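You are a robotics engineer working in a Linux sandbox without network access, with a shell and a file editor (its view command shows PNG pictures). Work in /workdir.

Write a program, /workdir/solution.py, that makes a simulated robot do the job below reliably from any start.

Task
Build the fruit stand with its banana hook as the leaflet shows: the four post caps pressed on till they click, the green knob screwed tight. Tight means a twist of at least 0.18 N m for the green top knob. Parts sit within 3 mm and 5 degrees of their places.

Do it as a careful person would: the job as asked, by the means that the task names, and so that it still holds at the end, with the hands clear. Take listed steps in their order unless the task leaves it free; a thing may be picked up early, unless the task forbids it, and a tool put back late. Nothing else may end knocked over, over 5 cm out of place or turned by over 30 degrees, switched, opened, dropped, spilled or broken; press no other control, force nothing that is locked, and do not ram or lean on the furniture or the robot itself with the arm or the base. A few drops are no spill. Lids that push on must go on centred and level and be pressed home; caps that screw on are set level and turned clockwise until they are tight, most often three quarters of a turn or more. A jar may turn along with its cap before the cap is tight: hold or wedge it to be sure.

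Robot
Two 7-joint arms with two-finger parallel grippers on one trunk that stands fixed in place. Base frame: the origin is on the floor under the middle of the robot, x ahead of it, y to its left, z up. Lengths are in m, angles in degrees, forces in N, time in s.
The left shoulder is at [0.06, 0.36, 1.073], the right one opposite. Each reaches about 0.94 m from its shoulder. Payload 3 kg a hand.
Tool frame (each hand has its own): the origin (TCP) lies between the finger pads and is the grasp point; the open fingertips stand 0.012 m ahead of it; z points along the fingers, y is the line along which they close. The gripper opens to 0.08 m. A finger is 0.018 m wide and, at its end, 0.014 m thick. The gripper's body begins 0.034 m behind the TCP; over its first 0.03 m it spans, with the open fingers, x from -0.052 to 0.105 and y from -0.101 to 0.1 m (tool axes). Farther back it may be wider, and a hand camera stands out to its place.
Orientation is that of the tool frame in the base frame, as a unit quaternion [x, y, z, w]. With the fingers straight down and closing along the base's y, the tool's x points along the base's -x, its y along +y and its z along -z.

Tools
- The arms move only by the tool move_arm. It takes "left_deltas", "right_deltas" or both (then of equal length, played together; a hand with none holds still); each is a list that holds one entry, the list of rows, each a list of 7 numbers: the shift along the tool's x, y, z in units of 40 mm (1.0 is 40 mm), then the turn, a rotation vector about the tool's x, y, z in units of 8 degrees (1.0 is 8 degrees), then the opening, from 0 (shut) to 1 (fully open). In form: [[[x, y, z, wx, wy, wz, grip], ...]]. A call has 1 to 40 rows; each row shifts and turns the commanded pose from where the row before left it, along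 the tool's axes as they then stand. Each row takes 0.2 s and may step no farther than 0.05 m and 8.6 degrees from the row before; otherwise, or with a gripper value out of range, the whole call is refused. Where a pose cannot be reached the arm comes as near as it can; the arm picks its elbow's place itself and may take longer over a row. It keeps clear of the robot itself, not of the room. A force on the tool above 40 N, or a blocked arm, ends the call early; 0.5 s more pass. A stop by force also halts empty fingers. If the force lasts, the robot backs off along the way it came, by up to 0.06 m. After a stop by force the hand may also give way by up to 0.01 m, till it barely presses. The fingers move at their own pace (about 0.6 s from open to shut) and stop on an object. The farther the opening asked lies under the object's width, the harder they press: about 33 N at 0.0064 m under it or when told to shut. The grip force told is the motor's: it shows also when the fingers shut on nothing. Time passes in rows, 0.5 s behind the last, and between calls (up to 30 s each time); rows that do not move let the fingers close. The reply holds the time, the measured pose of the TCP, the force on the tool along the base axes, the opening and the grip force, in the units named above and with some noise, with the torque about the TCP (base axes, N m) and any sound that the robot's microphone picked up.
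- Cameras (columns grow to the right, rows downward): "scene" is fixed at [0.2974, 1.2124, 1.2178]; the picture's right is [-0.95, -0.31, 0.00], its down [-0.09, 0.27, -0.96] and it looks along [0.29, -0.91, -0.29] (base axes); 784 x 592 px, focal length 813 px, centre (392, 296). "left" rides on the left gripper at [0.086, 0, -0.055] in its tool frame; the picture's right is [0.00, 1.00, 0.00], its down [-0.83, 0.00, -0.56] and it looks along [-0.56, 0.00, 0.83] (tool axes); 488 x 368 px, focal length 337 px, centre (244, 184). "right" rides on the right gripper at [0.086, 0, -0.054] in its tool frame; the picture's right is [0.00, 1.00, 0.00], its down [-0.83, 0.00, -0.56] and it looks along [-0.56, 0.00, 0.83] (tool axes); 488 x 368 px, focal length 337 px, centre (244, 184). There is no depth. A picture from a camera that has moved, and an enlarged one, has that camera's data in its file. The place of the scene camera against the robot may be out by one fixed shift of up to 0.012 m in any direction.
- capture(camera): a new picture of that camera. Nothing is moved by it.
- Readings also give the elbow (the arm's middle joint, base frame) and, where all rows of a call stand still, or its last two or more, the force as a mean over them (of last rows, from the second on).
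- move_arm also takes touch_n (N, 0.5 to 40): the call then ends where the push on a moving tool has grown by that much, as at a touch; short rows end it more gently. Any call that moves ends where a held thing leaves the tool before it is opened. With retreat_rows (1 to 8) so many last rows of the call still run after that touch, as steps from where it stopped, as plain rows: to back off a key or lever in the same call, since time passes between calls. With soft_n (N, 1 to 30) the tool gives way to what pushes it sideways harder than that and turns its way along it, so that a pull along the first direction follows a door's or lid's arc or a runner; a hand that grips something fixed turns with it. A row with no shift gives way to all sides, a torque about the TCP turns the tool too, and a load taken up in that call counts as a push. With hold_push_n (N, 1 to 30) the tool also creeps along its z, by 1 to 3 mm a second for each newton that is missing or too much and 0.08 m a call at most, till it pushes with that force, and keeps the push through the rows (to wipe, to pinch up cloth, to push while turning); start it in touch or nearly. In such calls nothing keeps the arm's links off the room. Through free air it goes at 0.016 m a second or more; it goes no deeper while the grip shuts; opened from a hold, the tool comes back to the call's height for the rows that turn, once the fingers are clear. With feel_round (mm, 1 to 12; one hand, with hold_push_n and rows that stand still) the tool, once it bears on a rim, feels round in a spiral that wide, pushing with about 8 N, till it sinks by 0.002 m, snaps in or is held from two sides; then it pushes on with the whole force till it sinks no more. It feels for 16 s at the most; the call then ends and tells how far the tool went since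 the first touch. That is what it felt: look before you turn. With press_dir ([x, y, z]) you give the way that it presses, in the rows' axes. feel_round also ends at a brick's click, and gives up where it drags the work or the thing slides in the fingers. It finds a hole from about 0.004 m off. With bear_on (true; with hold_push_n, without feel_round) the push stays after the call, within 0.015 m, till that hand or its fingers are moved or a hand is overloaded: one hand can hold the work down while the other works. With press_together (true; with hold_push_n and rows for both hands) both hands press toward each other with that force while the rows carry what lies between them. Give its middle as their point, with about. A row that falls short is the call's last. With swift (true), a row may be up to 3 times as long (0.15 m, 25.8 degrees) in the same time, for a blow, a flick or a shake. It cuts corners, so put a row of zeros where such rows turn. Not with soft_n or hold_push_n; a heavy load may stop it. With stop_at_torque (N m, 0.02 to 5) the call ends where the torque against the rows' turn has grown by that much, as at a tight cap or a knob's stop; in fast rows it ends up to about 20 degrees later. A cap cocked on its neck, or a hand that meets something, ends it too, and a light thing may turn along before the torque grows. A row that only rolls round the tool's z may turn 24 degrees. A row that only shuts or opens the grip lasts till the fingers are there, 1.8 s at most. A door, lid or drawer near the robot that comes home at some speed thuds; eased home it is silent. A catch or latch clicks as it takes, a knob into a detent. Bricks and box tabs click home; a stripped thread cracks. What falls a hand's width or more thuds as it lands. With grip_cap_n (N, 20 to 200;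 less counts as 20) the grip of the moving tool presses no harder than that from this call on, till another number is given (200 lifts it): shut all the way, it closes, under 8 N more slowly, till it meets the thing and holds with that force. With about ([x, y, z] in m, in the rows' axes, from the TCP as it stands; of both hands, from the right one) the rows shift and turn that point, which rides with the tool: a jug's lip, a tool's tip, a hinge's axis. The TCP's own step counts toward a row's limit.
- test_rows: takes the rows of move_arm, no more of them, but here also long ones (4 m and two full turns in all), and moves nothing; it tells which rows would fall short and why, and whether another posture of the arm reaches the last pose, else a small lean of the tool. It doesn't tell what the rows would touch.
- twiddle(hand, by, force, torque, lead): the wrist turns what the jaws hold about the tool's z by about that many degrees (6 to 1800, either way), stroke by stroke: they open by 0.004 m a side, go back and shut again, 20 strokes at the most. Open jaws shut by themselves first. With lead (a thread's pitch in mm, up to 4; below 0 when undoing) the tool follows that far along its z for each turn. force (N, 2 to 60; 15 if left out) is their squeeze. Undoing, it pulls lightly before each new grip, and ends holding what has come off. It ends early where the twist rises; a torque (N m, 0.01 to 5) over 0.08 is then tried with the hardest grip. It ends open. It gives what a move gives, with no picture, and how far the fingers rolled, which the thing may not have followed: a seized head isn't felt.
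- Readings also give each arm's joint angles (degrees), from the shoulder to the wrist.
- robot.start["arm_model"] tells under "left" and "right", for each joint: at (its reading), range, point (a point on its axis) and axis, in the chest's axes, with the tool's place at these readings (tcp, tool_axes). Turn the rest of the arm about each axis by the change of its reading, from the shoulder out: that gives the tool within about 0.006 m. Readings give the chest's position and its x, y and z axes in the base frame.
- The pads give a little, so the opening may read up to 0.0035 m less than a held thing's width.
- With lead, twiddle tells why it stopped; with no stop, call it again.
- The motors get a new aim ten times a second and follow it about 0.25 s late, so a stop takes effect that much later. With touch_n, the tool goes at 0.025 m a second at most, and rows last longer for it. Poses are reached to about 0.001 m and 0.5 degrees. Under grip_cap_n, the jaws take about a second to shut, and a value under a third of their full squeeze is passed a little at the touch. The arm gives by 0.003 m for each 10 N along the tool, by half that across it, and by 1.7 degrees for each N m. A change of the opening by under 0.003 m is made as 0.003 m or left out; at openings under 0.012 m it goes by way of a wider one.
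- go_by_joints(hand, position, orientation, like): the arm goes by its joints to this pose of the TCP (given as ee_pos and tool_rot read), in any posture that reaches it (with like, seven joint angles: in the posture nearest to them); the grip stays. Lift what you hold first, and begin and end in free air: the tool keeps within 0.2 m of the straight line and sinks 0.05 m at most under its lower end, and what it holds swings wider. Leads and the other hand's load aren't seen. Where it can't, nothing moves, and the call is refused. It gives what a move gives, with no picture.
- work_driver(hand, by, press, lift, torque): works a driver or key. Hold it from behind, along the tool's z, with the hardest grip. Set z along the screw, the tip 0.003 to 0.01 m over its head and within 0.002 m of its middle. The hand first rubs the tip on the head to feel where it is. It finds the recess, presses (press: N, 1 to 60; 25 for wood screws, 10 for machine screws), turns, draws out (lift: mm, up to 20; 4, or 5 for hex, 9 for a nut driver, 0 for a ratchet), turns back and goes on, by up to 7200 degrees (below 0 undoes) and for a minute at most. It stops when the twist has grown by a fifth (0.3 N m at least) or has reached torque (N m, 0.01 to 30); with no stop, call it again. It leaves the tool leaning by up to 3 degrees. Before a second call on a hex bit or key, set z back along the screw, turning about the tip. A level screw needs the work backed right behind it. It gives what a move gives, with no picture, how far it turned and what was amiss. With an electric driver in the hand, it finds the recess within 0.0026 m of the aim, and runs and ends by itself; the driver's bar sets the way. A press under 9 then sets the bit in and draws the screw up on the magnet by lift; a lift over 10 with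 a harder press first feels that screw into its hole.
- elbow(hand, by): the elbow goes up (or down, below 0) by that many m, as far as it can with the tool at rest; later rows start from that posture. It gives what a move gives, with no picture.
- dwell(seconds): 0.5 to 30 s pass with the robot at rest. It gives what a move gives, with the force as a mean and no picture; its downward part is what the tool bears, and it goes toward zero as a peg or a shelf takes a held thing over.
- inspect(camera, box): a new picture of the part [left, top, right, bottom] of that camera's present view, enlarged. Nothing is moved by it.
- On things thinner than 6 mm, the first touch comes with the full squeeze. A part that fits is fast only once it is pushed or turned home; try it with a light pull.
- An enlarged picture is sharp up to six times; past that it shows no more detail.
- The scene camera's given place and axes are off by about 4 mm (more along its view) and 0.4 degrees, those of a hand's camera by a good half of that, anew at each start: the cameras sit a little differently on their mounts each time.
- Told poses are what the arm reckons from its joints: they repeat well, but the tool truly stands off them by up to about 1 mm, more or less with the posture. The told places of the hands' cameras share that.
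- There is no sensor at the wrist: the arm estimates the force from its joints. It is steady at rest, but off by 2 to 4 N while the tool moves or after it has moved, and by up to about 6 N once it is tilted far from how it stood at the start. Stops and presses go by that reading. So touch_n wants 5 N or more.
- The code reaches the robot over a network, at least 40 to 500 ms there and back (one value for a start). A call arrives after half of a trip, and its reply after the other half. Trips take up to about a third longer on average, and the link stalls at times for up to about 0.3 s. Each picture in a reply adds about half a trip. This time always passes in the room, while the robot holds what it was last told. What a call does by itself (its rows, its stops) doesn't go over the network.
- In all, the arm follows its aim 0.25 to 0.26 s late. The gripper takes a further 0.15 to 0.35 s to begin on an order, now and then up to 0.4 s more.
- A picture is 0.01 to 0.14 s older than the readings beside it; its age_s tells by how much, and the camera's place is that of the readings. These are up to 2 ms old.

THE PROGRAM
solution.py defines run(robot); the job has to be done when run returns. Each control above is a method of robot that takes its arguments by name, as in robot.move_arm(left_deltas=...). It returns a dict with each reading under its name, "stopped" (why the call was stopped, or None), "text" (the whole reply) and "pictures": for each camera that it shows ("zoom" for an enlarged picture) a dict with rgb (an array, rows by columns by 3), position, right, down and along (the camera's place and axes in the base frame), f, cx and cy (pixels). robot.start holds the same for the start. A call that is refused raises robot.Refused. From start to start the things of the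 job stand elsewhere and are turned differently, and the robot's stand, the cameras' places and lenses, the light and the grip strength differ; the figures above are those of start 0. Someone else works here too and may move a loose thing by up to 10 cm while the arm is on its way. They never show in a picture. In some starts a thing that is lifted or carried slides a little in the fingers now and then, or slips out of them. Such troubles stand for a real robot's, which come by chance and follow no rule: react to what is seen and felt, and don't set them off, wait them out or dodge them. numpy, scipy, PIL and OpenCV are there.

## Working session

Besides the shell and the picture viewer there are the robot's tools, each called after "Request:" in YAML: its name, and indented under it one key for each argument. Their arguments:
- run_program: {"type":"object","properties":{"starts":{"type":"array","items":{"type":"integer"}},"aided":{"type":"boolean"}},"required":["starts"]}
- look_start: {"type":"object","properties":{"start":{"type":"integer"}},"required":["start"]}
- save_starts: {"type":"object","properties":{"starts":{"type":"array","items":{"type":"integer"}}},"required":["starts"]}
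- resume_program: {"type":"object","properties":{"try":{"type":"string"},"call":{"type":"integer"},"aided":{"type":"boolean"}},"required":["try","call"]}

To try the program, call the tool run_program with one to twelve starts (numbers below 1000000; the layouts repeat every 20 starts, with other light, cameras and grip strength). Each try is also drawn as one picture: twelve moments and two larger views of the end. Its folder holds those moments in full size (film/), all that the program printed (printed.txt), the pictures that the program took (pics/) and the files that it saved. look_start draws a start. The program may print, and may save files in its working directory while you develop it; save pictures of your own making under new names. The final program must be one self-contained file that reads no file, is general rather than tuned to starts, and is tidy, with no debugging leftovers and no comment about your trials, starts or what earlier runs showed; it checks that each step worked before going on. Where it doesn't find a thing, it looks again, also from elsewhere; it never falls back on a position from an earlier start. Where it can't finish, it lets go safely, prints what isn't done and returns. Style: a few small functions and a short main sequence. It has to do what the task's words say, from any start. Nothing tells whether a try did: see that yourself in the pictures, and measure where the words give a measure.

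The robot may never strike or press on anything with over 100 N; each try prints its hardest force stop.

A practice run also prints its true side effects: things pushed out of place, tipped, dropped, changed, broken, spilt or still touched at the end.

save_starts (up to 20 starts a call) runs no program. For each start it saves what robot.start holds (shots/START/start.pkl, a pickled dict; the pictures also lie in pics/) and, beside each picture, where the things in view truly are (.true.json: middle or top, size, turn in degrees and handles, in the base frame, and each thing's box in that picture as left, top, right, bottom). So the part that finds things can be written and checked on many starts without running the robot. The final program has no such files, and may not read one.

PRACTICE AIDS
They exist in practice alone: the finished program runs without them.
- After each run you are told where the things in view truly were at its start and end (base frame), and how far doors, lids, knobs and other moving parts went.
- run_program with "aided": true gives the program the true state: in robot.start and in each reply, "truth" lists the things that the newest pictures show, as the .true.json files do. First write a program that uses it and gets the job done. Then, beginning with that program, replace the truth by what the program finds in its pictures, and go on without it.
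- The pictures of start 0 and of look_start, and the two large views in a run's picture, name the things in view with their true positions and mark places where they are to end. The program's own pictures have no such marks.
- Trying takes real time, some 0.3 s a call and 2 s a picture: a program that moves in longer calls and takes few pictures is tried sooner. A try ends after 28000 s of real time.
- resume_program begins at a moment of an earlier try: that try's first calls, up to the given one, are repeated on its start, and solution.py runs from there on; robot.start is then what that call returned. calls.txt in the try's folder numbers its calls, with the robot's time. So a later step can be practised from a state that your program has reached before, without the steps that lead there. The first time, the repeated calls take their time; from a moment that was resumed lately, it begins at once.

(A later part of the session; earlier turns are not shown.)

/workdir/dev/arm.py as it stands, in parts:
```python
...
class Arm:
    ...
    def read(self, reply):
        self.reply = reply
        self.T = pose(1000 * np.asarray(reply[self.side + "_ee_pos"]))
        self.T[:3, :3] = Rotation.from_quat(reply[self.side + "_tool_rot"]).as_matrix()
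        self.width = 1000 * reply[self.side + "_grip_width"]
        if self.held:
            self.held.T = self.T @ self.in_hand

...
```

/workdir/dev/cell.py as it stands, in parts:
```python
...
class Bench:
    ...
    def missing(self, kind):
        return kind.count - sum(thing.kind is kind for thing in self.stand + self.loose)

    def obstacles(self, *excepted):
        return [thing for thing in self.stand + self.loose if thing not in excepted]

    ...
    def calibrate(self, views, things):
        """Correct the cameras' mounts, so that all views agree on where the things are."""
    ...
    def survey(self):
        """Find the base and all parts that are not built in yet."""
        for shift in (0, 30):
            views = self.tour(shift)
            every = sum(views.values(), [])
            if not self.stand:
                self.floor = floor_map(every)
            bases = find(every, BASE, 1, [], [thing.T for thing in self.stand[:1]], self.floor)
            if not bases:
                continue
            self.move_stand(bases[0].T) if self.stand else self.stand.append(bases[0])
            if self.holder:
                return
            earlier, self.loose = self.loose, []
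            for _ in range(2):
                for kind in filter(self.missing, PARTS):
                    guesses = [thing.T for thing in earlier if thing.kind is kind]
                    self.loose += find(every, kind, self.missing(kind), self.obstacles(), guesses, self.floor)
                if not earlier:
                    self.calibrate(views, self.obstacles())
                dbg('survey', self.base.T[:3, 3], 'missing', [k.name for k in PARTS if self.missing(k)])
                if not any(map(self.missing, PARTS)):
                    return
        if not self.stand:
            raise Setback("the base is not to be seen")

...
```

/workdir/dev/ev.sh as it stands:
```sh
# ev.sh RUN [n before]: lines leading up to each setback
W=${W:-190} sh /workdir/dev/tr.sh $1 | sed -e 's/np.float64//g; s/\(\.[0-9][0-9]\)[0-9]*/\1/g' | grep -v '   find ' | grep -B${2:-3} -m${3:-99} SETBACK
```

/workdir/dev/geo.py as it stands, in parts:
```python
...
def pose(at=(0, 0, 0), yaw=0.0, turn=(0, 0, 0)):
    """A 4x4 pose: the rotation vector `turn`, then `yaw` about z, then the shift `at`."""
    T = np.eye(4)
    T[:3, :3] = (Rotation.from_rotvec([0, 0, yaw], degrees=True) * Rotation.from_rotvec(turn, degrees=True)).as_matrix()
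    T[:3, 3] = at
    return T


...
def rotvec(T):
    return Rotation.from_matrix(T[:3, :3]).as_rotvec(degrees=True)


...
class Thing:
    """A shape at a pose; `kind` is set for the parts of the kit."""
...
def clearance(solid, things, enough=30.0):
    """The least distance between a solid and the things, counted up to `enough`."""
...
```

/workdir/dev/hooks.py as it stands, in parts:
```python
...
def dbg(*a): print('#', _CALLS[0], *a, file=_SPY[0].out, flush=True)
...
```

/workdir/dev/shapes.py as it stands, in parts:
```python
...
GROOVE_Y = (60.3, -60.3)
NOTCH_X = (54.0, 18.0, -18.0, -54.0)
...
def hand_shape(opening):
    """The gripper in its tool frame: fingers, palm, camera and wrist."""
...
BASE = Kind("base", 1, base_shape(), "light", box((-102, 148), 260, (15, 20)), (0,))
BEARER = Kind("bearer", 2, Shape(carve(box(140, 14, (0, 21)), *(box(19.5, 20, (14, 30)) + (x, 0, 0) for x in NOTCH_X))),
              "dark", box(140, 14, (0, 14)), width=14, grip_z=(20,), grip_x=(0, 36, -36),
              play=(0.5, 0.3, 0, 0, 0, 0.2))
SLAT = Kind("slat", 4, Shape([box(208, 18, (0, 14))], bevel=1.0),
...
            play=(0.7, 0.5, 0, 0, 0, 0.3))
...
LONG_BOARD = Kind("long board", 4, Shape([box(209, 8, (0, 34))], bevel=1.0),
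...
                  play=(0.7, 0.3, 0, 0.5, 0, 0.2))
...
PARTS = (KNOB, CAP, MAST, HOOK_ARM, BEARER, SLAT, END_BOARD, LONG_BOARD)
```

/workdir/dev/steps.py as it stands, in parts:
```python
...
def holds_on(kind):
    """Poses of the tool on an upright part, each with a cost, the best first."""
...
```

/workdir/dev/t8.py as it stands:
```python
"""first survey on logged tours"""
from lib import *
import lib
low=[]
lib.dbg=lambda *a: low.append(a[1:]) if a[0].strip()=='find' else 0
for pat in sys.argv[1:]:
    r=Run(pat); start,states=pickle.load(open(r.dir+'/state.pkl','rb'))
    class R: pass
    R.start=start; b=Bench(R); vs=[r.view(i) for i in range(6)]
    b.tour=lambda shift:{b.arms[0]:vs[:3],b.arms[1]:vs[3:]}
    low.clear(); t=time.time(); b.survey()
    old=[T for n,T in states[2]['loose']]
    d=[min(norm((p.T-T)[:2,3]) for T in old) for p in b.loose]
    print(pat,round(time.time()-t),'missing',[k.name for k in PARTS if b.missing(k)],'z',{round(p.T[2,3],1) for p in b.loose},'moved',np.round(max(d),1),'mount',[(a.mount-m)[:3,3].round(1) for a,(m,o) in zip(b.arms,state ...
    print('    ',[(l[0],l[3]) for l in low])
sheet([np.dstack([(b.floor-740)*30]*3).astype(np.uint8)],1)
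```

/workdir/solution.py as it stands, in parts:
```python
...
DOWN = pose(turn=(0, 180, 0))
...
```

```bash
cd /workdir/dev; python3 - <<'E'
s=open('cell.py').read()
s=s.replace('''            earlier, self.loose = self.loose, []
            for _ in range(2):
''','''            earlier, self.loose = self.loose, []
            for attempt in range(3):
                if not earlier:
                    self.calibrate(views, self.obstacles())
                if attempt and not any(map(self.missing, PARTS)):
                    return
''')
s=s.replace('''                if not earlier:
                    self.calibrate(views, self.obstacles())
                dbg('survey', self.base.T[:3, 3], 'missing', [k.name for k in PARTS if self.missing(k)])
                if not any(map(self.missing, PARTS)):
                    return
''','''                dbg('survey', self.base.T[:3, 3], 'missing', [k.name for k in PARTS if self.missing(k)])
''')
open('cell.py','w').write(s)
E
python3 t8.py 022_start112 022_start113 022_start118 022_start115 | sed 's/np.float64//g' &
python3 - <<'E'
from lib import *
base=Thing(BASE.shape,pose((621,0,740)),BASE)
st=[base]+[Thing(BEARER.shape,base.T@pose((0,y,14)),BEARER) for y in GROOVE_Y]+[Thing(SLAT.shape,base.T@pose((x,0,28),90),SLAT) for x in NOTCH_X[:3]]
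lb=[Thing(LONG_BOARD.shape,pose((753,325,748),90),LONG_BOARD)]
for c,h in holds_on(SLAT)[:30]:
    print(round(c,1),h[:3,3],rotvec(h@DOWN).round(),[round(clearance(Thing(hand_shape(w),T@h),o,12),1) for w,T,o in ((23,base.T@pose((-54,0,28),90),st),(26,pose((713,325,748),90),lb))])
E
wait
```

```text
0.0 [34.   0.  14.5] [  0.  -0. 180.] [np.float64(1.5), np.float64(0.5)]
1.0 [-34.    0.   14.5] [ 0. -0.  0.] [np.float64(1.5), np.float64(0.5)]
2.0 [34.   0.  15.5] [-13.   0. 180.] [np.float64(1.5), np.float64(-0.1)]
2.0 [34.   0.  15.5] [ 13.  -0. 180.] [np.float64(1.5), np.float64(-0.1)]
3.0 [-34.    0.   15.5] [0. 8. 0.] [np.float64(1.5), np.float64(-0.1)]
3.0 [-34.    0.   15.5] [ 0. -8.  0.] [np.float64(1.5), np.float64(-0.1)]
3.8 [34.    0.   16.38] [-23.   0. 178.] [np.float64(1.5), np.float64(-0.5)]
3.8 [34.    0.   16.38] [ 23.  -0. 178.] [np.float64(1.5), np.float64(-0.5)]
4.8 [-34.     0.    16.38] [ 0. 15.  0.] [np.float64(1.5), np.float64(-0.5)]
4.8 [-34.     0.    16.38] [  0. -15.   0.] [np.float64(1.5), np.float64(-0.5)]
25.0 [34.   0.  14.5] [ 0. -0.  0.] [np.float64(1.5), np.float64(0.5)]
26.0 [-34.    0.   14.5] [  0.  -0. 180.] [np.float64(1.5), np.float64(0.5)]
27.0 [34.   0.  15.5] [0. 8. 0.] [np.float64(1.5), np.float64(-0.1)]
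27.0 [34.   0.  15.5] [ 0. -8.  0.] [np.float64(1.5), np.float64(-0.1)]
27.0 [ 0.   0.  14.5] [ 0. -0.  0.] [np.float64(1.5), np.float64(0.5)]
27.0 [ 0.   0.  14.5] [  0.  -0. 180.] [np.float64(1.5), np.float64(0.5)]
28.0 [-34.    0.   15.5] [-13.   0. 180.] [np.float64(1.5), np.float64(-0.1)]
28.0 [-34.    0.   15.5] [ 13.  -0. 180.] [np.float64(1.5), np.float64(-0.1)]
28.0 [15.   0.  14.5] [ 0. -0.  0.] [np.float64(1.5), np.float64(0.5)]
28.0 [15.   0.  14.5] [  0.  -0. 180.] [np.float64(1.5), np.float64(0.5)]
28.8 [34.    0.   16.38] [ 0. 15.  0.] [np.float64(1.3), np.float64(-0.5)]
28.8 [34.    0.   16.38] [  0. -15.   0.] [np.float64(1.5), np.float64(-0.5)]
29.0 [ 0.   0.  15.5] [0. 8. 0.] [np.float64(1.5), np.float64(-0.1)]
29.0 [ 0.   0.  15.5] [ 0. -8.  0.] [np.float64(1.5), np.float64(-0.1)]
29.0 [ 0.   0.  15.5] [-13.   0. 180.] [np.float64(1.5), np.float64(-0.1)]
29.0 [ 0.   0.  15.5] [ 13.  -0. 180.] [np.float64(1.5), np.float64(-0.1)]
29.0 [-15.    0.   14.5] [ 0. -0.  0.] [np.float64(1.5), np.float64(0.5)]
29.0 [-15.    0.   14.5] [  0.  -0. 180.] [np.float64(1.5), np.float64(0.5)]
29.8 [-34.     0.    16.38] [-23.   0. 178.] [np.float64(1.3), np.float64(-0.5)]
29.8 [-34.     0.    16.38] [ 23.  -0. 178.] [np.float64(1.5), np.float64(-0.5)]
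022_start112 9 missing [] z {(748.0)} moved 38.2 mount [array([0.2, 0.3, 0.3]), array([-0.2,  0.2, -0.3])]
     [('mast', (0.7)), ('slat', (0.73)), ('slat', (0.71)), ('slat', (0.73)), ('slat', (0.78)), ('end board', (0.27)), ('end board', (0.39)), ('long board', (0.8))]
022_start113 9 missing [] z {(748.0)} moved 1.7 mount [array([-0.1, -1.7, -1. ]), array([ 0.1,  0.4, -0.3])]
     [('mast', (0.77)), ('hook arm', (0.76)), ('slat', (0.66)), ('slat', (0.65)), ('slat', (0.72)), ('end board', (0.19)), ('end board', (0.27)), ('end board', (0.76)), ('long board', (0.75))]
022_start118 9 missing [] z {(748.0)} moved 1.5 mount [array([-0.8, -2.1, -1. ]), array([0.8, 0.1, 0.8])]
     [('mast', (0.79)), ('bearer', (0.8)), ('slat', (0.76)), ('slat', (0.76)), ('slat', (0.72)), ('end board', (0.22))]
022_start115 9 missing [] z {(748.0)} moved 0.9 mount [array([ 0.2, -0.7,  0. ]), array([0.2, 0.3, 0. ])]
     [('mast', (0.74)), ('bearer', (0.8)), ('slat', (0.77)), ('slat', (0.67)), ('slat', (0.67))]
```

```bash
cd /workdir; ls; wc -l dev/*.py dev/*.sh
```

```text
dev
pics
runs
shots
solution.py
start0
  124 dev/arm.py
  131 dev/cell.py
   61 dev/fake.py
  167 dev/geo.py
   95 dev/hooks.py
   32 dev/lib.py
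   18 dev/m0.py
   42 dev/main.py
    9 dev/mont.py
    7 dev/ov.py
   18 dev/refit.py
   75 dev/shapes.py
   13 dev/slips.py
  355 dev/steps.py
    8 dev/t1.py
   12 dev/t2.py
   28 dev/t3.py
   13 dev/t4.py
   11 dev/t5.py
   19 dev/t6.py
   19 dev/t7.py
   16 dev/t8.py
   29 dev/tri.py
   96 dev/util.py
  229 dev/vis.py
    7 dev/build.sh
    2 dev/ev.sh
    1 dev/t.sh
    3 dev/tr.sh
 1640 total
```

```bash
cd /workdir/dev; cat geo.py shapes.py vis.py
```

```text
import copy
import functools
import itertools
from dataclasses import dataclass
from typing import Callable

import cv2
import numpy as np
from scipy.spatial.transform import Rotation


# ---------------------------------------------------------------- geometry (mm, degrees)

def pose(at=(0, 0, 0), yaw=0.0, turn=(0, 0, 0)):
    """A 4x4 pose: the rotation vector `turn`, then `yaw` about z, then the shift `at`."""
    T = np.eye(4)
    T[:3, :3] = (Rotation.from_rotvec([0, 0, yaw], degrees=True) * Rotation.from_rotvec(turn, degrees=True)).as_matrix()
    T[:3, 3] = at
    return T


def up(height):
    return pose((0, 0, height))


def lean(angle):
    return pose(turn=(0, angle, 0))


inv = np.linalg.inv
norm = np.linalg.norm


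def apply(T, points):
    return np.asarray(points, float) @ T[:3, :3].T + T[:3, 3]


def unit(v):
    return v / np.maximum(norm(v, axis=-1, keepdims=True), 1e-9)


def rotvec(T):
    return Rotation.from_matrix(T[:3, :3]).as_rotvec(degrees=True)


def yaw_of(T):
    return np.degrees(np.arctan2(T[1, 0] - T[0, 1], T[0, 0] + T[1, 1]))


def box(x, y, z):
    """A box from three ranges; a single number stands for a width around zero."""
    return np.array([sorted(r) if np.ndim(r) else (-r / 2, r / 2) for r in (x, y, z)], float).T


def carve(block, *holes):
    """The boxes that remain of a block when the holes are cut out of it."""
    blocks = [block]
    for hole in holes:
        kept = []
        for b in blocks:
            if np.any(b[0] >= hole[1]) or np.any(b[1] <= hole[0]):
                kept.append(b)
                continue
            b = b.copy()
            for axis, side in itertools.product((2, 0, 1), (0, 1)):
                if b[0, axis] < hole[side, axis] < b[1, axis]:
                    kept.append(b.copy())
                    kept[-1][1 - side, axis] = b[side, axis] = hole[side, axis]
        blocks = kept
    return blocks


def gap(boxes, points):
    """Signed distance of each point from the nearest box."""
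    d = np.maximum(boxes[:, 0] - points[:, None], points[:, None] - boxes[:, 1])
    return (norm(np.maximum(d, 0), axis=2) + np.minimum(d.max(2), 0)).min(1)


def hidden(boxes, eye, points):
    """Which points lie behind one of the boxes, seen from the eye."""
    ray = (eye - points)[:, None] + 1e-9
    a, b = (boxes[:, 0] - points[:, None]) / ray, (boxes[:, 1] - points[:, None]) / ray
    enter, leave = np.minimum(a, b).max(2), np.maximum(a, b).min(2)
    return ((leave > np.maximum(enter, 0)) & (leave < 1)).any(1)


class Shape:
    """A solid of boxes and convex turned bodies (x, y, [(radius, z), ...]), with its edges sampled."""

    def __init__(self, boxes=(), turned=(), bevel=0.0, step=4.0):
        self.bevel = bevel
        self.blocks = np.reshape(boxes, (-1, 2, 3))
        ring = np.exp(2j * np.pi * np.arange(48) / 48)
        self.turned, cores = [], []
        for x, y, profile in turned:
            self.turned.append(np.array([(x + r * c.real, y + r * c.imag, z) for r, z in profile for c in ring]))
            for ((r0, z0), (r1, z1)), c in itertools.product(zip(profile, profile[1:]), ring[2:12:4]):
                if z1 - z0 > 2:
                    cores.append(box(2 * c.real * min(r0, r1), 2 * c.imag * min(r0, r1), (z0, z1)) + (x, y, 0))
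        self.boxes = np.reshape([*self.blocks, *cores], (-1, 2, 3))
        self.edges = self.sample_edges(step) if len(self.blocks) else np.zeros((0, 4, 3))
        self.points = np.vstack([self.edges[:, 0], self.boxes.mean(1), *(body[::4] for body in self.turned)])
        self.bounds = np.array([self.points.min(0), self.points.max(0)])
        self.corners = np.array(list(itertools.product(*self.bounds.T)))

    def sample_edges(self, step):
        """Per sample: point, tangent and the normals of the two faces that meet there."""
        found = {}
        for b, axis, i, j in itertools.product(self.blocks, range(3), (0, 1), (0, 1)):
            t, u, v = np.roll(np.eye(3), -axis, 0)
            length = b[1, axis] - b[0, axis]
            n = max(round(length / step), min(2, round(length / 2)))
            along = b[0, axis] + (np.arange(n) + 0.5) * length / max(n, 1)
            points = along[:, None] * t + b[i] * u + b[j] * v
            quadrants = [(su * u, sv * v) for su in (-1, 1) for sv in (-1, 1)]
            solid = np.array([gap(self.blocks, points + 0.05 * (p + q)) < 0 for p, q in quadrants]).T
            for point, s in zip(points, solid):
                if s.sum() == 1:
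                    p, q = quadrants[s.argmax()]
                    found[tuple((point / 1.5).round())] = point, t, -p, -q
        return np.array(list(found.values()))

    def outline(self, eye):
        """Edge points as seen from the eye, their tangents and the way out of the solid at each."""
        p, t, a, b = self.edges.transpose(1, 0, 2)
        ray = unit(eye - p)
        front_a, front_b = (a * ray).sum(1) > 0, (b * ray).sum(1) > 0
        rim = front_a != front_b
        side = unit(np.cross(t, ray))
        side *= np.sign((side * (a + b)).sum(1))[:, None]
        out = np.where(rim[:, None], side, unit(a + b))
        seen = (front_a | front_b) & (abs((t * ray).sum(1)) < 0.97)
        rows = [v[seen] for v in (p + self.bevel * (out - a - b), t, out)]
        for body in self.turned:
            middle = body.mean(0)
            axes = np.linalg.svd((middle - eye)[None])[2]
            local = (body - eye) @ axes.T
            hull = body[cv2.convexHull((1e3 * local[:, 1:] / local[:, :1]).astype(np.float32), returnPoints=False)[:, 0]]
            chord = np.roll(hull, -1, 0) - hull
            flat = norm(chord @ axes[1:].T, axis=1)
            run = np.concatenate([[0], np.cumsum(flat)])
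            at = np.linspace(0, run[-1], max(30, int(run[-1] / 2)), endpoint=False)
            k = np.searchsorted(run, at, "right") - 1
            q = hull[k] + chord[k] * ((at - run[k]) / flat[k])[:, None]
            side = unit(np.cross(chord[k], eye - q))
            side *= np.sign((side * (q - middle)).sum(1))[:, None]
            rows = [np.concatenate(v) for v in zip(rows, (q, unit(chord[k]), side))]
        return rows


class Thing:
    """A shape at a pose; `kind` is set for the parts of the kit."""

    def __init__(self, shape, T, kind=None):
        self.shape, self.T, self.kind = shape, T, kind


def clearance(solid, things, enough=30.0):
    """The least distance between a solid and the things, counted up to `enough`."""
    least = enough
    for thing in things:
        for a, b in ((solid, thing), (thing, solid)):
            points = apply(inv(a.T) @ b.T, b.shape.points)
            near = points[np.all((points > a.shape.bounds[0] - least) & (points < a.shape.bounds[1] + least), 1)]
            if len(near):
                least = min(least, gap(a.shape.boxes, near).min())
    return least


# ---------------------------------------------------------------- the kit
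# Each part's frame lies under its middle, with x along its length. The base's lies under the crate's middle.

TABLE, MAT, PLATE, POST_TOP = 740.0, 748.0, 20.0, 89.0
POSTS = [(85.3 * sx, 112.4 * sy) for sx in (1, -1) for sy in (1, -1)]
SOCKET_X, SOCKET_TOP = 127.0, 55.7
GROOVE_Y = (60.3, -60.3)
NOTCH_X = (54.0, 18.0, -18.0, -54.0)


def base_shape():
    boxes = carve(box((-102, 148), 260.3, (0, PLATE)), *(box(142, 15.4, (14, 30)) + (0, y, 0) for y in GROOVE_Y))
    boxes += carve(box(40.5, 48, (PLATE, SOCKET_TOP)) + (SOCKET_X, 0, 0), box(23, 23, (0, 99)) + (SOCKET_X, 0, 0))
    for x, y in POSTS:
        slots = box(9.4, -np.sign(y) * np.array([6, 20]), (0, 99)), box(-np.sign(x) * np.array([6, 20]), 9.4, (0, 99))
        boxes += [b + (x, y, 0) for b in carve(box(26, 26, (PLATE, POST_TOP)), *slots)]
    return Shape(boxes, [(x, y, [(4, POST_TOP), (4, 95), (3, 97)]) for x, y in POSTS], step=6.0)


@functools.cache
def hand_shape(opening):
    """The gripper in its tool frame: fingers, palm, camera and wrist."""
    fingers = [box(20, side * (opening / 2 + np.array(y)), z) for side in (1, -1)
               for y, z in (((0, 14), (-11, 12)), ((7, 21), (-20, -11)), ((13, 27), (-34, -20)))]
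    body = [box(42, 202, (-60, -34)), box(62, 204, (-110, -60)), box((-52, -30), 34, (-98, -56)),
            box((30, 80), 12, (-100, -60)), box((72, 105), 28, (-75, -38)), box(92, (-100, 92), (-150, -110)),
            box(100, 100, (-260, -150))]
    return Shape(fingers + body, step=9.0)


@dataclass(frozen=True, eq=False)
class Kind:
    """One kind of part: how it looks, how it is held and how it goes in."""
    name: str
    count: int
    shape: Shape
    colour: str
    footprint: np.ndarray    # a box that the part fills
    turns: tuple = (0, 180)  # turns about z that leave it the same
    width: float = 0         # between the fingers
    grip_z: tuple = (0,)     # heights of the TCP over its foot, best first
    grip_x: tuple = (0,)     # places along it for the TCP, best first
    leans: tuple = (0, 8, -8, 15, -15)
    play: tuple = (0,) * 6   # how far it can shift and turn there


QUARTERS = (0, 90, 180, 270)
ROUND = tuple(range(0, 360, 30))
BASE = Kind("base", 1, base_shape(), "light", box((-102, 148), 260, (15, 20)), (0,))
BEARER = Kind("bearer", 2, Shape(carve(box(140, 14, (0, 21)), *(box(19.5, 20, (14, 30)) + (x, 0, 0) for x in NOTCH_X))),
              "dark", box(140, 14, (0, 14)), width=14, grip_z=(20,), grip_x=(0, 36, -36),
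              play=(0.5, 0.3, 0, 0, 0, 0.2))
SLAT = Kind("slat", 4, Shape([box(208, 18, (0, 14))], bevel=1.0),
            "light", box(208, 18, (0, 14)), width=18, grip_z=(14.5,), grip_x=(34, -34, 0, 15, -15),
            play=(0.7, 0.5, 0, 0, 0, 0.3))
END_BOARD = Kind("end board", 2, Shape([box(155, 8, (0, 68))], bevel=1.0),
                 "light", box(155, 8, (26, 68)), width=8, grip_z=(60,), grip_x=(0, 15, -15, 30, -30),
                 play=(0.7, 0.3, 0, 0.5, 0, 0.2))
LONG_BOARD = Kind("long board", 4, Shape([box(209, 8, (0, 34))], bevel=1.0),
                  "dark", box(209, 8, (12, 34)), width=8, grip_z=(25, 30, 35), grip_x=(37, -37, 0, 15, -15),
                  play=(0.7, 0.3, 0, 0.5, 0, 0.2))
CAP = Kind("cap", 4, Shape(turned=[(0, 0, [(16, 0), (16, 13.1), (12, 18.2), (7, 20.3), (0, 21)])]),
           "dark", box(28, 28, (0, 13)), ROUND, width=32, grip_z=(14,), play=(0.2, 0.2, 0.2, 0, 0, 0))
MAST = Kind("mast", 1, Shape([box(22, 22, (0, 220)), box(13, 13, (220, 239.5))],
                             [(0, 0, [(2.9, 239.5), (2.9, 250), (2, 251)])], bevel=1.0),
            "light", box(22, 22, (45, 130)), QUARTERS, width=13, grip_z=(234,))
HOOK_ARM = Kind("hook arm", 1, Shape(carve(box((-16, 100), 26, (0, 20)), box(14, 14, (-1, 30)))),
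                "light", box((-16, 100), 26, (0, 20)), (0,), width=26, grip_z=(15,), grip_x=(35, 50),
                play=(0.3, 0.3, 0.3, 0.5, 1.5, 1.5))
KNOB = Kind("knob", 1, Shape(turned=[(0, 0, [(12, 0), (12, 13)]),
                                     (0, 0, [(12, 13), (16, 16.3), (16, 22.8), (14.6, 25.4), (13.3, 26.7), (0, 27)])]),
            "green", box(28, 28, (16, 24)), ROUND, width=32, grip_z=(20,), leans=(0,))
PARTS = (KNOB, CAP, MAST, HOOK_ARM, BEARER, SLAT, END_BOARD, LONG_BOARD)


# ---------------------------------------------------------------- seeing

def camera_pose(picture):
    T = pose(1000 * np.asarray(picture["position"]))
    T[:3, :3] = Rotation.from_matrix(np.transpose([picture[k] for k in ("right", "down", "along")])).as_matrix()
    return T


def chroma(rgb):
    log = np.log(cv2.GaussianBlur(np.asarray(rgb, np.float32), (0, 0), 1.0) + 4)
    return log[..., :2] - log[..., 1:], log.mean(2)


def white_of(picture):
    """The tint of the table top, which serves as white."""
    tint, light = chroma(picture["rgb"])
    pale = tint[..., 1] < 0.3
    return np.median(tint[pale & (light >= np.percentile(light[pale], 85))], 0)


class View:
    """A picture with its camera's pose; `blockers` are the robot's hands as they stood."""

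    def __init__(self, picture, T, white, blockers):
        self.image = cv2.GaussianBlur(np.asarray(picture["rgb"], np.float32), (0, 0), 0.7)
        self.f, self.centre = picture["f"], np.array([picture["cx"], picture["cy"]]) - 0.5
        self.T, self.white, self.blockers = T, white, blockers

    @property
    def eye(self):
        return self.T[:3, 3]

    def colours(self):
        red, yellow = np.moveaxis(chroma(self.image)[0] - self.white, 2, 0)
        wood = (red > 0.05) & (red + yellow > 0.3)
        return {"light": wood & (yellow > 1.45 * red), "dark": wood & (yellow <= 1.45 * red),
                "green": (red < -0.2) & (yellow > 0.2), "mat": (red < -0.1) & (yellow < 0.15)}

    def project(self, points):
        local = apply(inv(self.T), points)
        return self.centre + self.f * local[..., :2] / np.maximum(local[..., 2:], 1)

    def shows(self, points, things=()):
        """Which points lie in the picture with neither a hand nor one of the things before them."""
        uv = self.project(points)
        shown = np.all((uv > 3) & (uv < np.array(self.image.shape[1::-1]) - 4), 1)
        for thing in (*things, *self.blockers):
            back = inv(thing.T)
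            eye, local = apply(back, self.eye), apply(back, points)
            test = np.flatnonzero(shown)
            if gap(thing.shape.bounds[None], eye[None])[0] > 0:
                test = test[hidden(thing.shape.bounds[None], eye, local[test])]
            shown[test] = ~hidden(thing.shape.boxes, eye, local[test])
        return shown

    def edges(self, thing, others):
        """Points and tangents of the thing's edges that show in this view."""
        p, t, out = thing.shape.outline(apply(inv(thing.T), self.eye))
        p, t, out = apply(thing.T, p), t @ thing.T[:3, :3].T, out @ thing.T[:3, :3].T
        shown = self.shows(p + (0.2 + thing.shape.bevel / 2) * out + 1.5 * unit(self.eye - p), {thing, *others})
        return p[shown], t[shown]

    def measure(self, p, t, reach):
        """For each model edge: its normal, the offsets and strengths of picture edges near it, and mm a pixel."""
        uv = self.project(p)
        along = unit(self.project(p + 0.1 * t) - uv)
        across = along[:, ::-1] * (1, -1)
        normal = unit(np.cross(t, self.eye - p))
        rate = ((self.project(p + 0.1 * normal) - uv) * across).sum(1) / 0.1
        span = int(np.clip(reach * np.median(abs(rate)), 3, 50)) + 2
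        steps = np.arange(-span, span + 1)
        profile = 0
        for k in (-3, -1.5, 0, 1.5, 3):
            grid = (uv[:, None] + k * along[:, None] + steps[:, None] * across[:, None]).astype(np.float32)
            profile = profile + cv2.remap(self.image, grid, None, cv2.INTER_CUBIC, borderMode=cv2.BORDER_REPLICATE) / 5
        change = (profile[:, 2:] - profile[:, :-2]) / 2
        grey = change.mean(2, keepdims=True)
        slope = np.sqrt(grey[..., 0] ** 2 + 4 * ((change - grey) ** 2).mean(2))
        before, here, after = slope[:, :-2], slope[:, 1:-1], slope[:, 2:]
        peak = (here > before) & (here >= after)
        offset = steps[2:-2] + peak * 0.5 * (after - before) / np.maximum(2 * here - before - after, 1e-6)
        strength = peak * here ** 2 / (here ** 2 + (0.025 * (25 + profile[:, 2:-2].mean(2))) ** 2)
        best = np.argsort(-strength, 1)[:, :5]
        offset, strength = np.take_along_axis(offset, best, 1), np.take_along_axis(strength, best, 1)
        return normal, offset / rate[:, None], strength, 1 / abs(rate)


def freedom(members, shift, turn, frame=None):
    """An unknown rigid motion of some things or views, with its spread along and about the axes of a frame.

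    Without a frame, each member moves in its own."""
    sigma = np.maximum(np.hstack([np.broadcast_to(shift, 3), np.broadcast_to(turn, 3)]), 1e-3)
    return {m: m.T if frame is None else frame for m in members}, sigma


def fit(views, things, freedoms, others=(), reach=4.0):
    """Move things and views within their freedoms till the things' edges lie on those in the pictures.

    Returns for each thing the share of its edges that match, in the direction of edges that matches least."""
    home = {m: m.T for frames, _ in freedoms for m in frames}
    sigma = np.hstack([s for _, s in freedoms])
    x = np.zeros(len(sigma))
    for widths in (reach * np.array([0.6, 0.45, 0.3, 0.2]), reach * np.array([0.15, 0.1, 0, 0])):
        rows = []
        for view, (index, thing) in itertools.product(views, enumerate(things)):
            p, t = view.edges(thing, [*things, *others])
            if not len(p):
                continue
            normal, offset, strength, pixel = view.measure(p, t, max(2.5 * widths[0], 1.5))
            J = np.zeros((len(p), len(freedoms), 6))
            for k, (frames, _) in enumerate(freedoms):
                for member, sign in ((thing, 1), (view, -1)):
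                    if member in frames:
                        n = normal @ frames[member][:3, :3]
                        J[:, k] += sign * np.hstack([n, np.radians(np.cross(apply(inv(frames[member]), p), n))])
            J = J.reshape(len(p), -1)
            group = 3 * index + abs(t @ thing.T[:3, :3]).argmax(1) * (len(thing.shape.blocks) > 0)
            rows.append((J, offset + (J @ x)[:, None], strength, pixel, group))
        if not rows:
            return dict.fromkeys(things, 0.0)
        J, offset, strength, pixel, group = map(np.concatenate, zip(*rows))
        for width in np.repeat(widths, 3):
            tolerance = np.hypot(width, 0.15 + 0.5 * pixel)
            miss = offset - (J @ x)[:, None]
            weight = strength * np.exp(-0.5 * (miss / tolerance[:, None]) ** 2)
            total = weight.sum(1)
            trust = 0.25 / (total + 0.15) / tolerance ** 2
            H = (J.T * trust * total) @ J + np.diag(sigma ** -2)
            x = x + np.linalg.solve(H, J.T @ (trust * (weight * miss).sum(1)) - x / sigma ** 2)
        for member, T in home.items():
            for (frames, _), step in zip(freedoms, x.reshape(-1, 6)):
                if member in frames:
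                    T = frames[member] @ pose(step[:3], turn=step[3:]) @ inv(frames[member]) @ T
            member.T = T
    seen = np.bincount(group, minlength=3 * len(things)).reshape(-1, 3)
    matched = np.bincount(group, weight.max(1) > 0.2, 3 * len(things)).reshape(-1, 3)
    overall = matched.sum(1) / (seen.sum(1) + 3)
    return dict(zip(things, ((matched + 3 * overall[:, None]) / (seen + 3)).min(1)))


CELL = 2.0
GRID = np.stack(np.meshgrid(np.arange(500, 980, CELL), np.arange(-560, 560, CELL)), -1)


def occupancy(views, colour, heights, known):
    """A map of the bench: how surely the views show that colour at all these heights."""
    votes, count = 0, 0
    for view in views:
        filled, open_to_view = True, True
        for z in heights:
            points = np.dstack([GRID, np.full(GRID.shape[:2], z)])
            uv = view.project(points).astype(np.float32)
            filled = filled & (cv2.remap(view.colours[colour].astype(np.uint8), uv, None, cv2.INTER_NEAREST) > 0)
            coarse = points[2::4, 2::4]
            shown = view.shows(coarse.reshape(-1, 3), known).reshape(coarse.shape[:2])
            open_to_view = open_to_view & shown.repeat(4, 0).repeat(4, 1)
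        votes, count = votes + (filled & open_to_view), count + open_to_view
    return (votes / (count + 0.2)).astype(np.float32) ** 2


def proposals(views, kind, floor, known):
    """Poses at which a patch of the kind's colour has the size of its footprint, best first."""
    low, high = kind.footprint
    chart = occupancy(views, kind.colour, floor + np.linspace(low[2] + 1, high[2] - 1, 3), known)
    length, width = np.round((high - low)[:2] / CELL).astype(int) - 1 | 1
    size, middle = int(np.hypot(*chart.shape)), (np.array(chart.shape[::-1]) - 1) / 2
    best, best_yaw = np.zeros_like(chart), np.zeros_like(chart)
    for yaw in range(0, 180 if kind.turns != ROUND else 1, 3):
        A = cv2.getRotationMatrix2D(tuple(middle), yaw, 1) + np.array([[0, 0, size / 2 - middle[0]], [0, 0, size / 2 - middle[1]]])
        turned = cv2.warpAffine(chart, A, (size, size))
        sides, ends = cv2.blur(turned, (length, 3)), cv2.blur(turned, (3, width))
        around = [np.roll(band, way * (extent // 2 + 4), axis)
                  for band, extent, axis in ((sides, width, 0), (ends, length, 1)) for way in (1, -1)]
        score = cv2.blur(turned, (length, width)) - 0.5 * np.max(around, 0) - 0.5 * np.mean(around, 0)
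        score = cv2.warpAffine(score, A, chart.shape[::-1], flags=cv2.WARP_INVERSE_MAP | cv2.INTER_LINEAR)
        best_yaw[score > best] = yaw
        best = np.maximum(best, score)
    while best.max() > 0.1:
        cell = np.unravel_index(best.argmax(), best.shape)
        T = pose((*GRID[cell], floor), best_yaw[cell])
        local = (GRID - GRID[cell]) @ T[:2, :2]
        best[np.all(abs(local) < (high - low)[:2] / 2 + 8, 2)] = 0
        yield T @ pose(-kind.footprint.mean(0) * (1, 1, 0))


def cells(points):
    """Row and column in the map of the bench for each point."""
    index = np.clip(np.round((points[..., :2] - GRID[0, 0]) / CELL).astype(int), 0, np.array(GRID.shape[1::-1]) - 1)
    return index[..., 1], index[..., 0]


def floor_map(views):
    """The height of the bare bench: the table with the mats on it."""
    mats = cv2.morphologyEx((occupancy(views, "mat", [MAT], []) > 0.2).astype(np.uint8), cv2.MORPH_CLOSE, np.ones((21, 21)))
    floor = np.full(mats.shape, TABLE, np.float32)
    for outline in cv2.findContours(mats, cv2.RETR_EXTERNAL, cv2.CHAIN_APPROX_SIMPLE)[0]:
        if cv2.contourArea(outline) > (100 / CELL) ** 2:
            cv2.fillConvexPoly(floor, cv2.convexHull(outline), MAT)
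    return floor


def best_fit(views, kind, guesses, known, spread=1.5, tilt=0.0):
    """The thing that fits the views best from one of the guessed poses, and how well it fits."""
    tries = []
    for T in guesses:
        thing, copies = Thing(kind.shape, T, kind), [copy.copy(view) for view in views]
        for reach in (10,) * bool(tilt) + (6, 3):
            own = freedom([thing], (6, 6, tilt), (tilt, tilt, 0 if kind.turns == ROUND else 6), pose(thing.T[:3, 3]))
            share = fit(copies, [thing], [own, *(freedom([v], spread, 0.15) for v in copies)], known, reach)[thing]
        tries.append((thing, share))
    return max(tries, key=lambda pair: pair[1])


def find(views, kind, count, known, guesses, floor):
    """Up to `count` things of this kind, clear of the known things: at the guessed poses, or upright on the floor."""
    found, middle = [], pose(kind.footprint.mean(0))
    anywhere = itertools.islice(proposals(views, kind, TABLE if kind is BASE else MAT, known), count + 3)
    for T in itertools.chain(guesses, (up(floor[cells(T[:3, 3])] - T[2, 3]) @ T for T in anywhere)):
        turns = {BASE: QUARTERS, HOOK_ARM: (0, 180), MAST: (0, 30, 60)}.get(kind, (0,))
        thing, share = best_fit(views, kind, [T @ middle @ pose(yaw=turn) @ inv(middle) for turn in turns], known + found)
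        dbg('   find', kind.name, thing.T[:3, 3], yaw_of(thing.T).round(1), round(share, 2), round(clearance(thing, known + found), 1)) if share < 0.8 else 0
        if share > 0.5 and clearance(thing, known + found) > -2.5:
            found.append(thing)
        if len(found) == count:
            break
    return found
```

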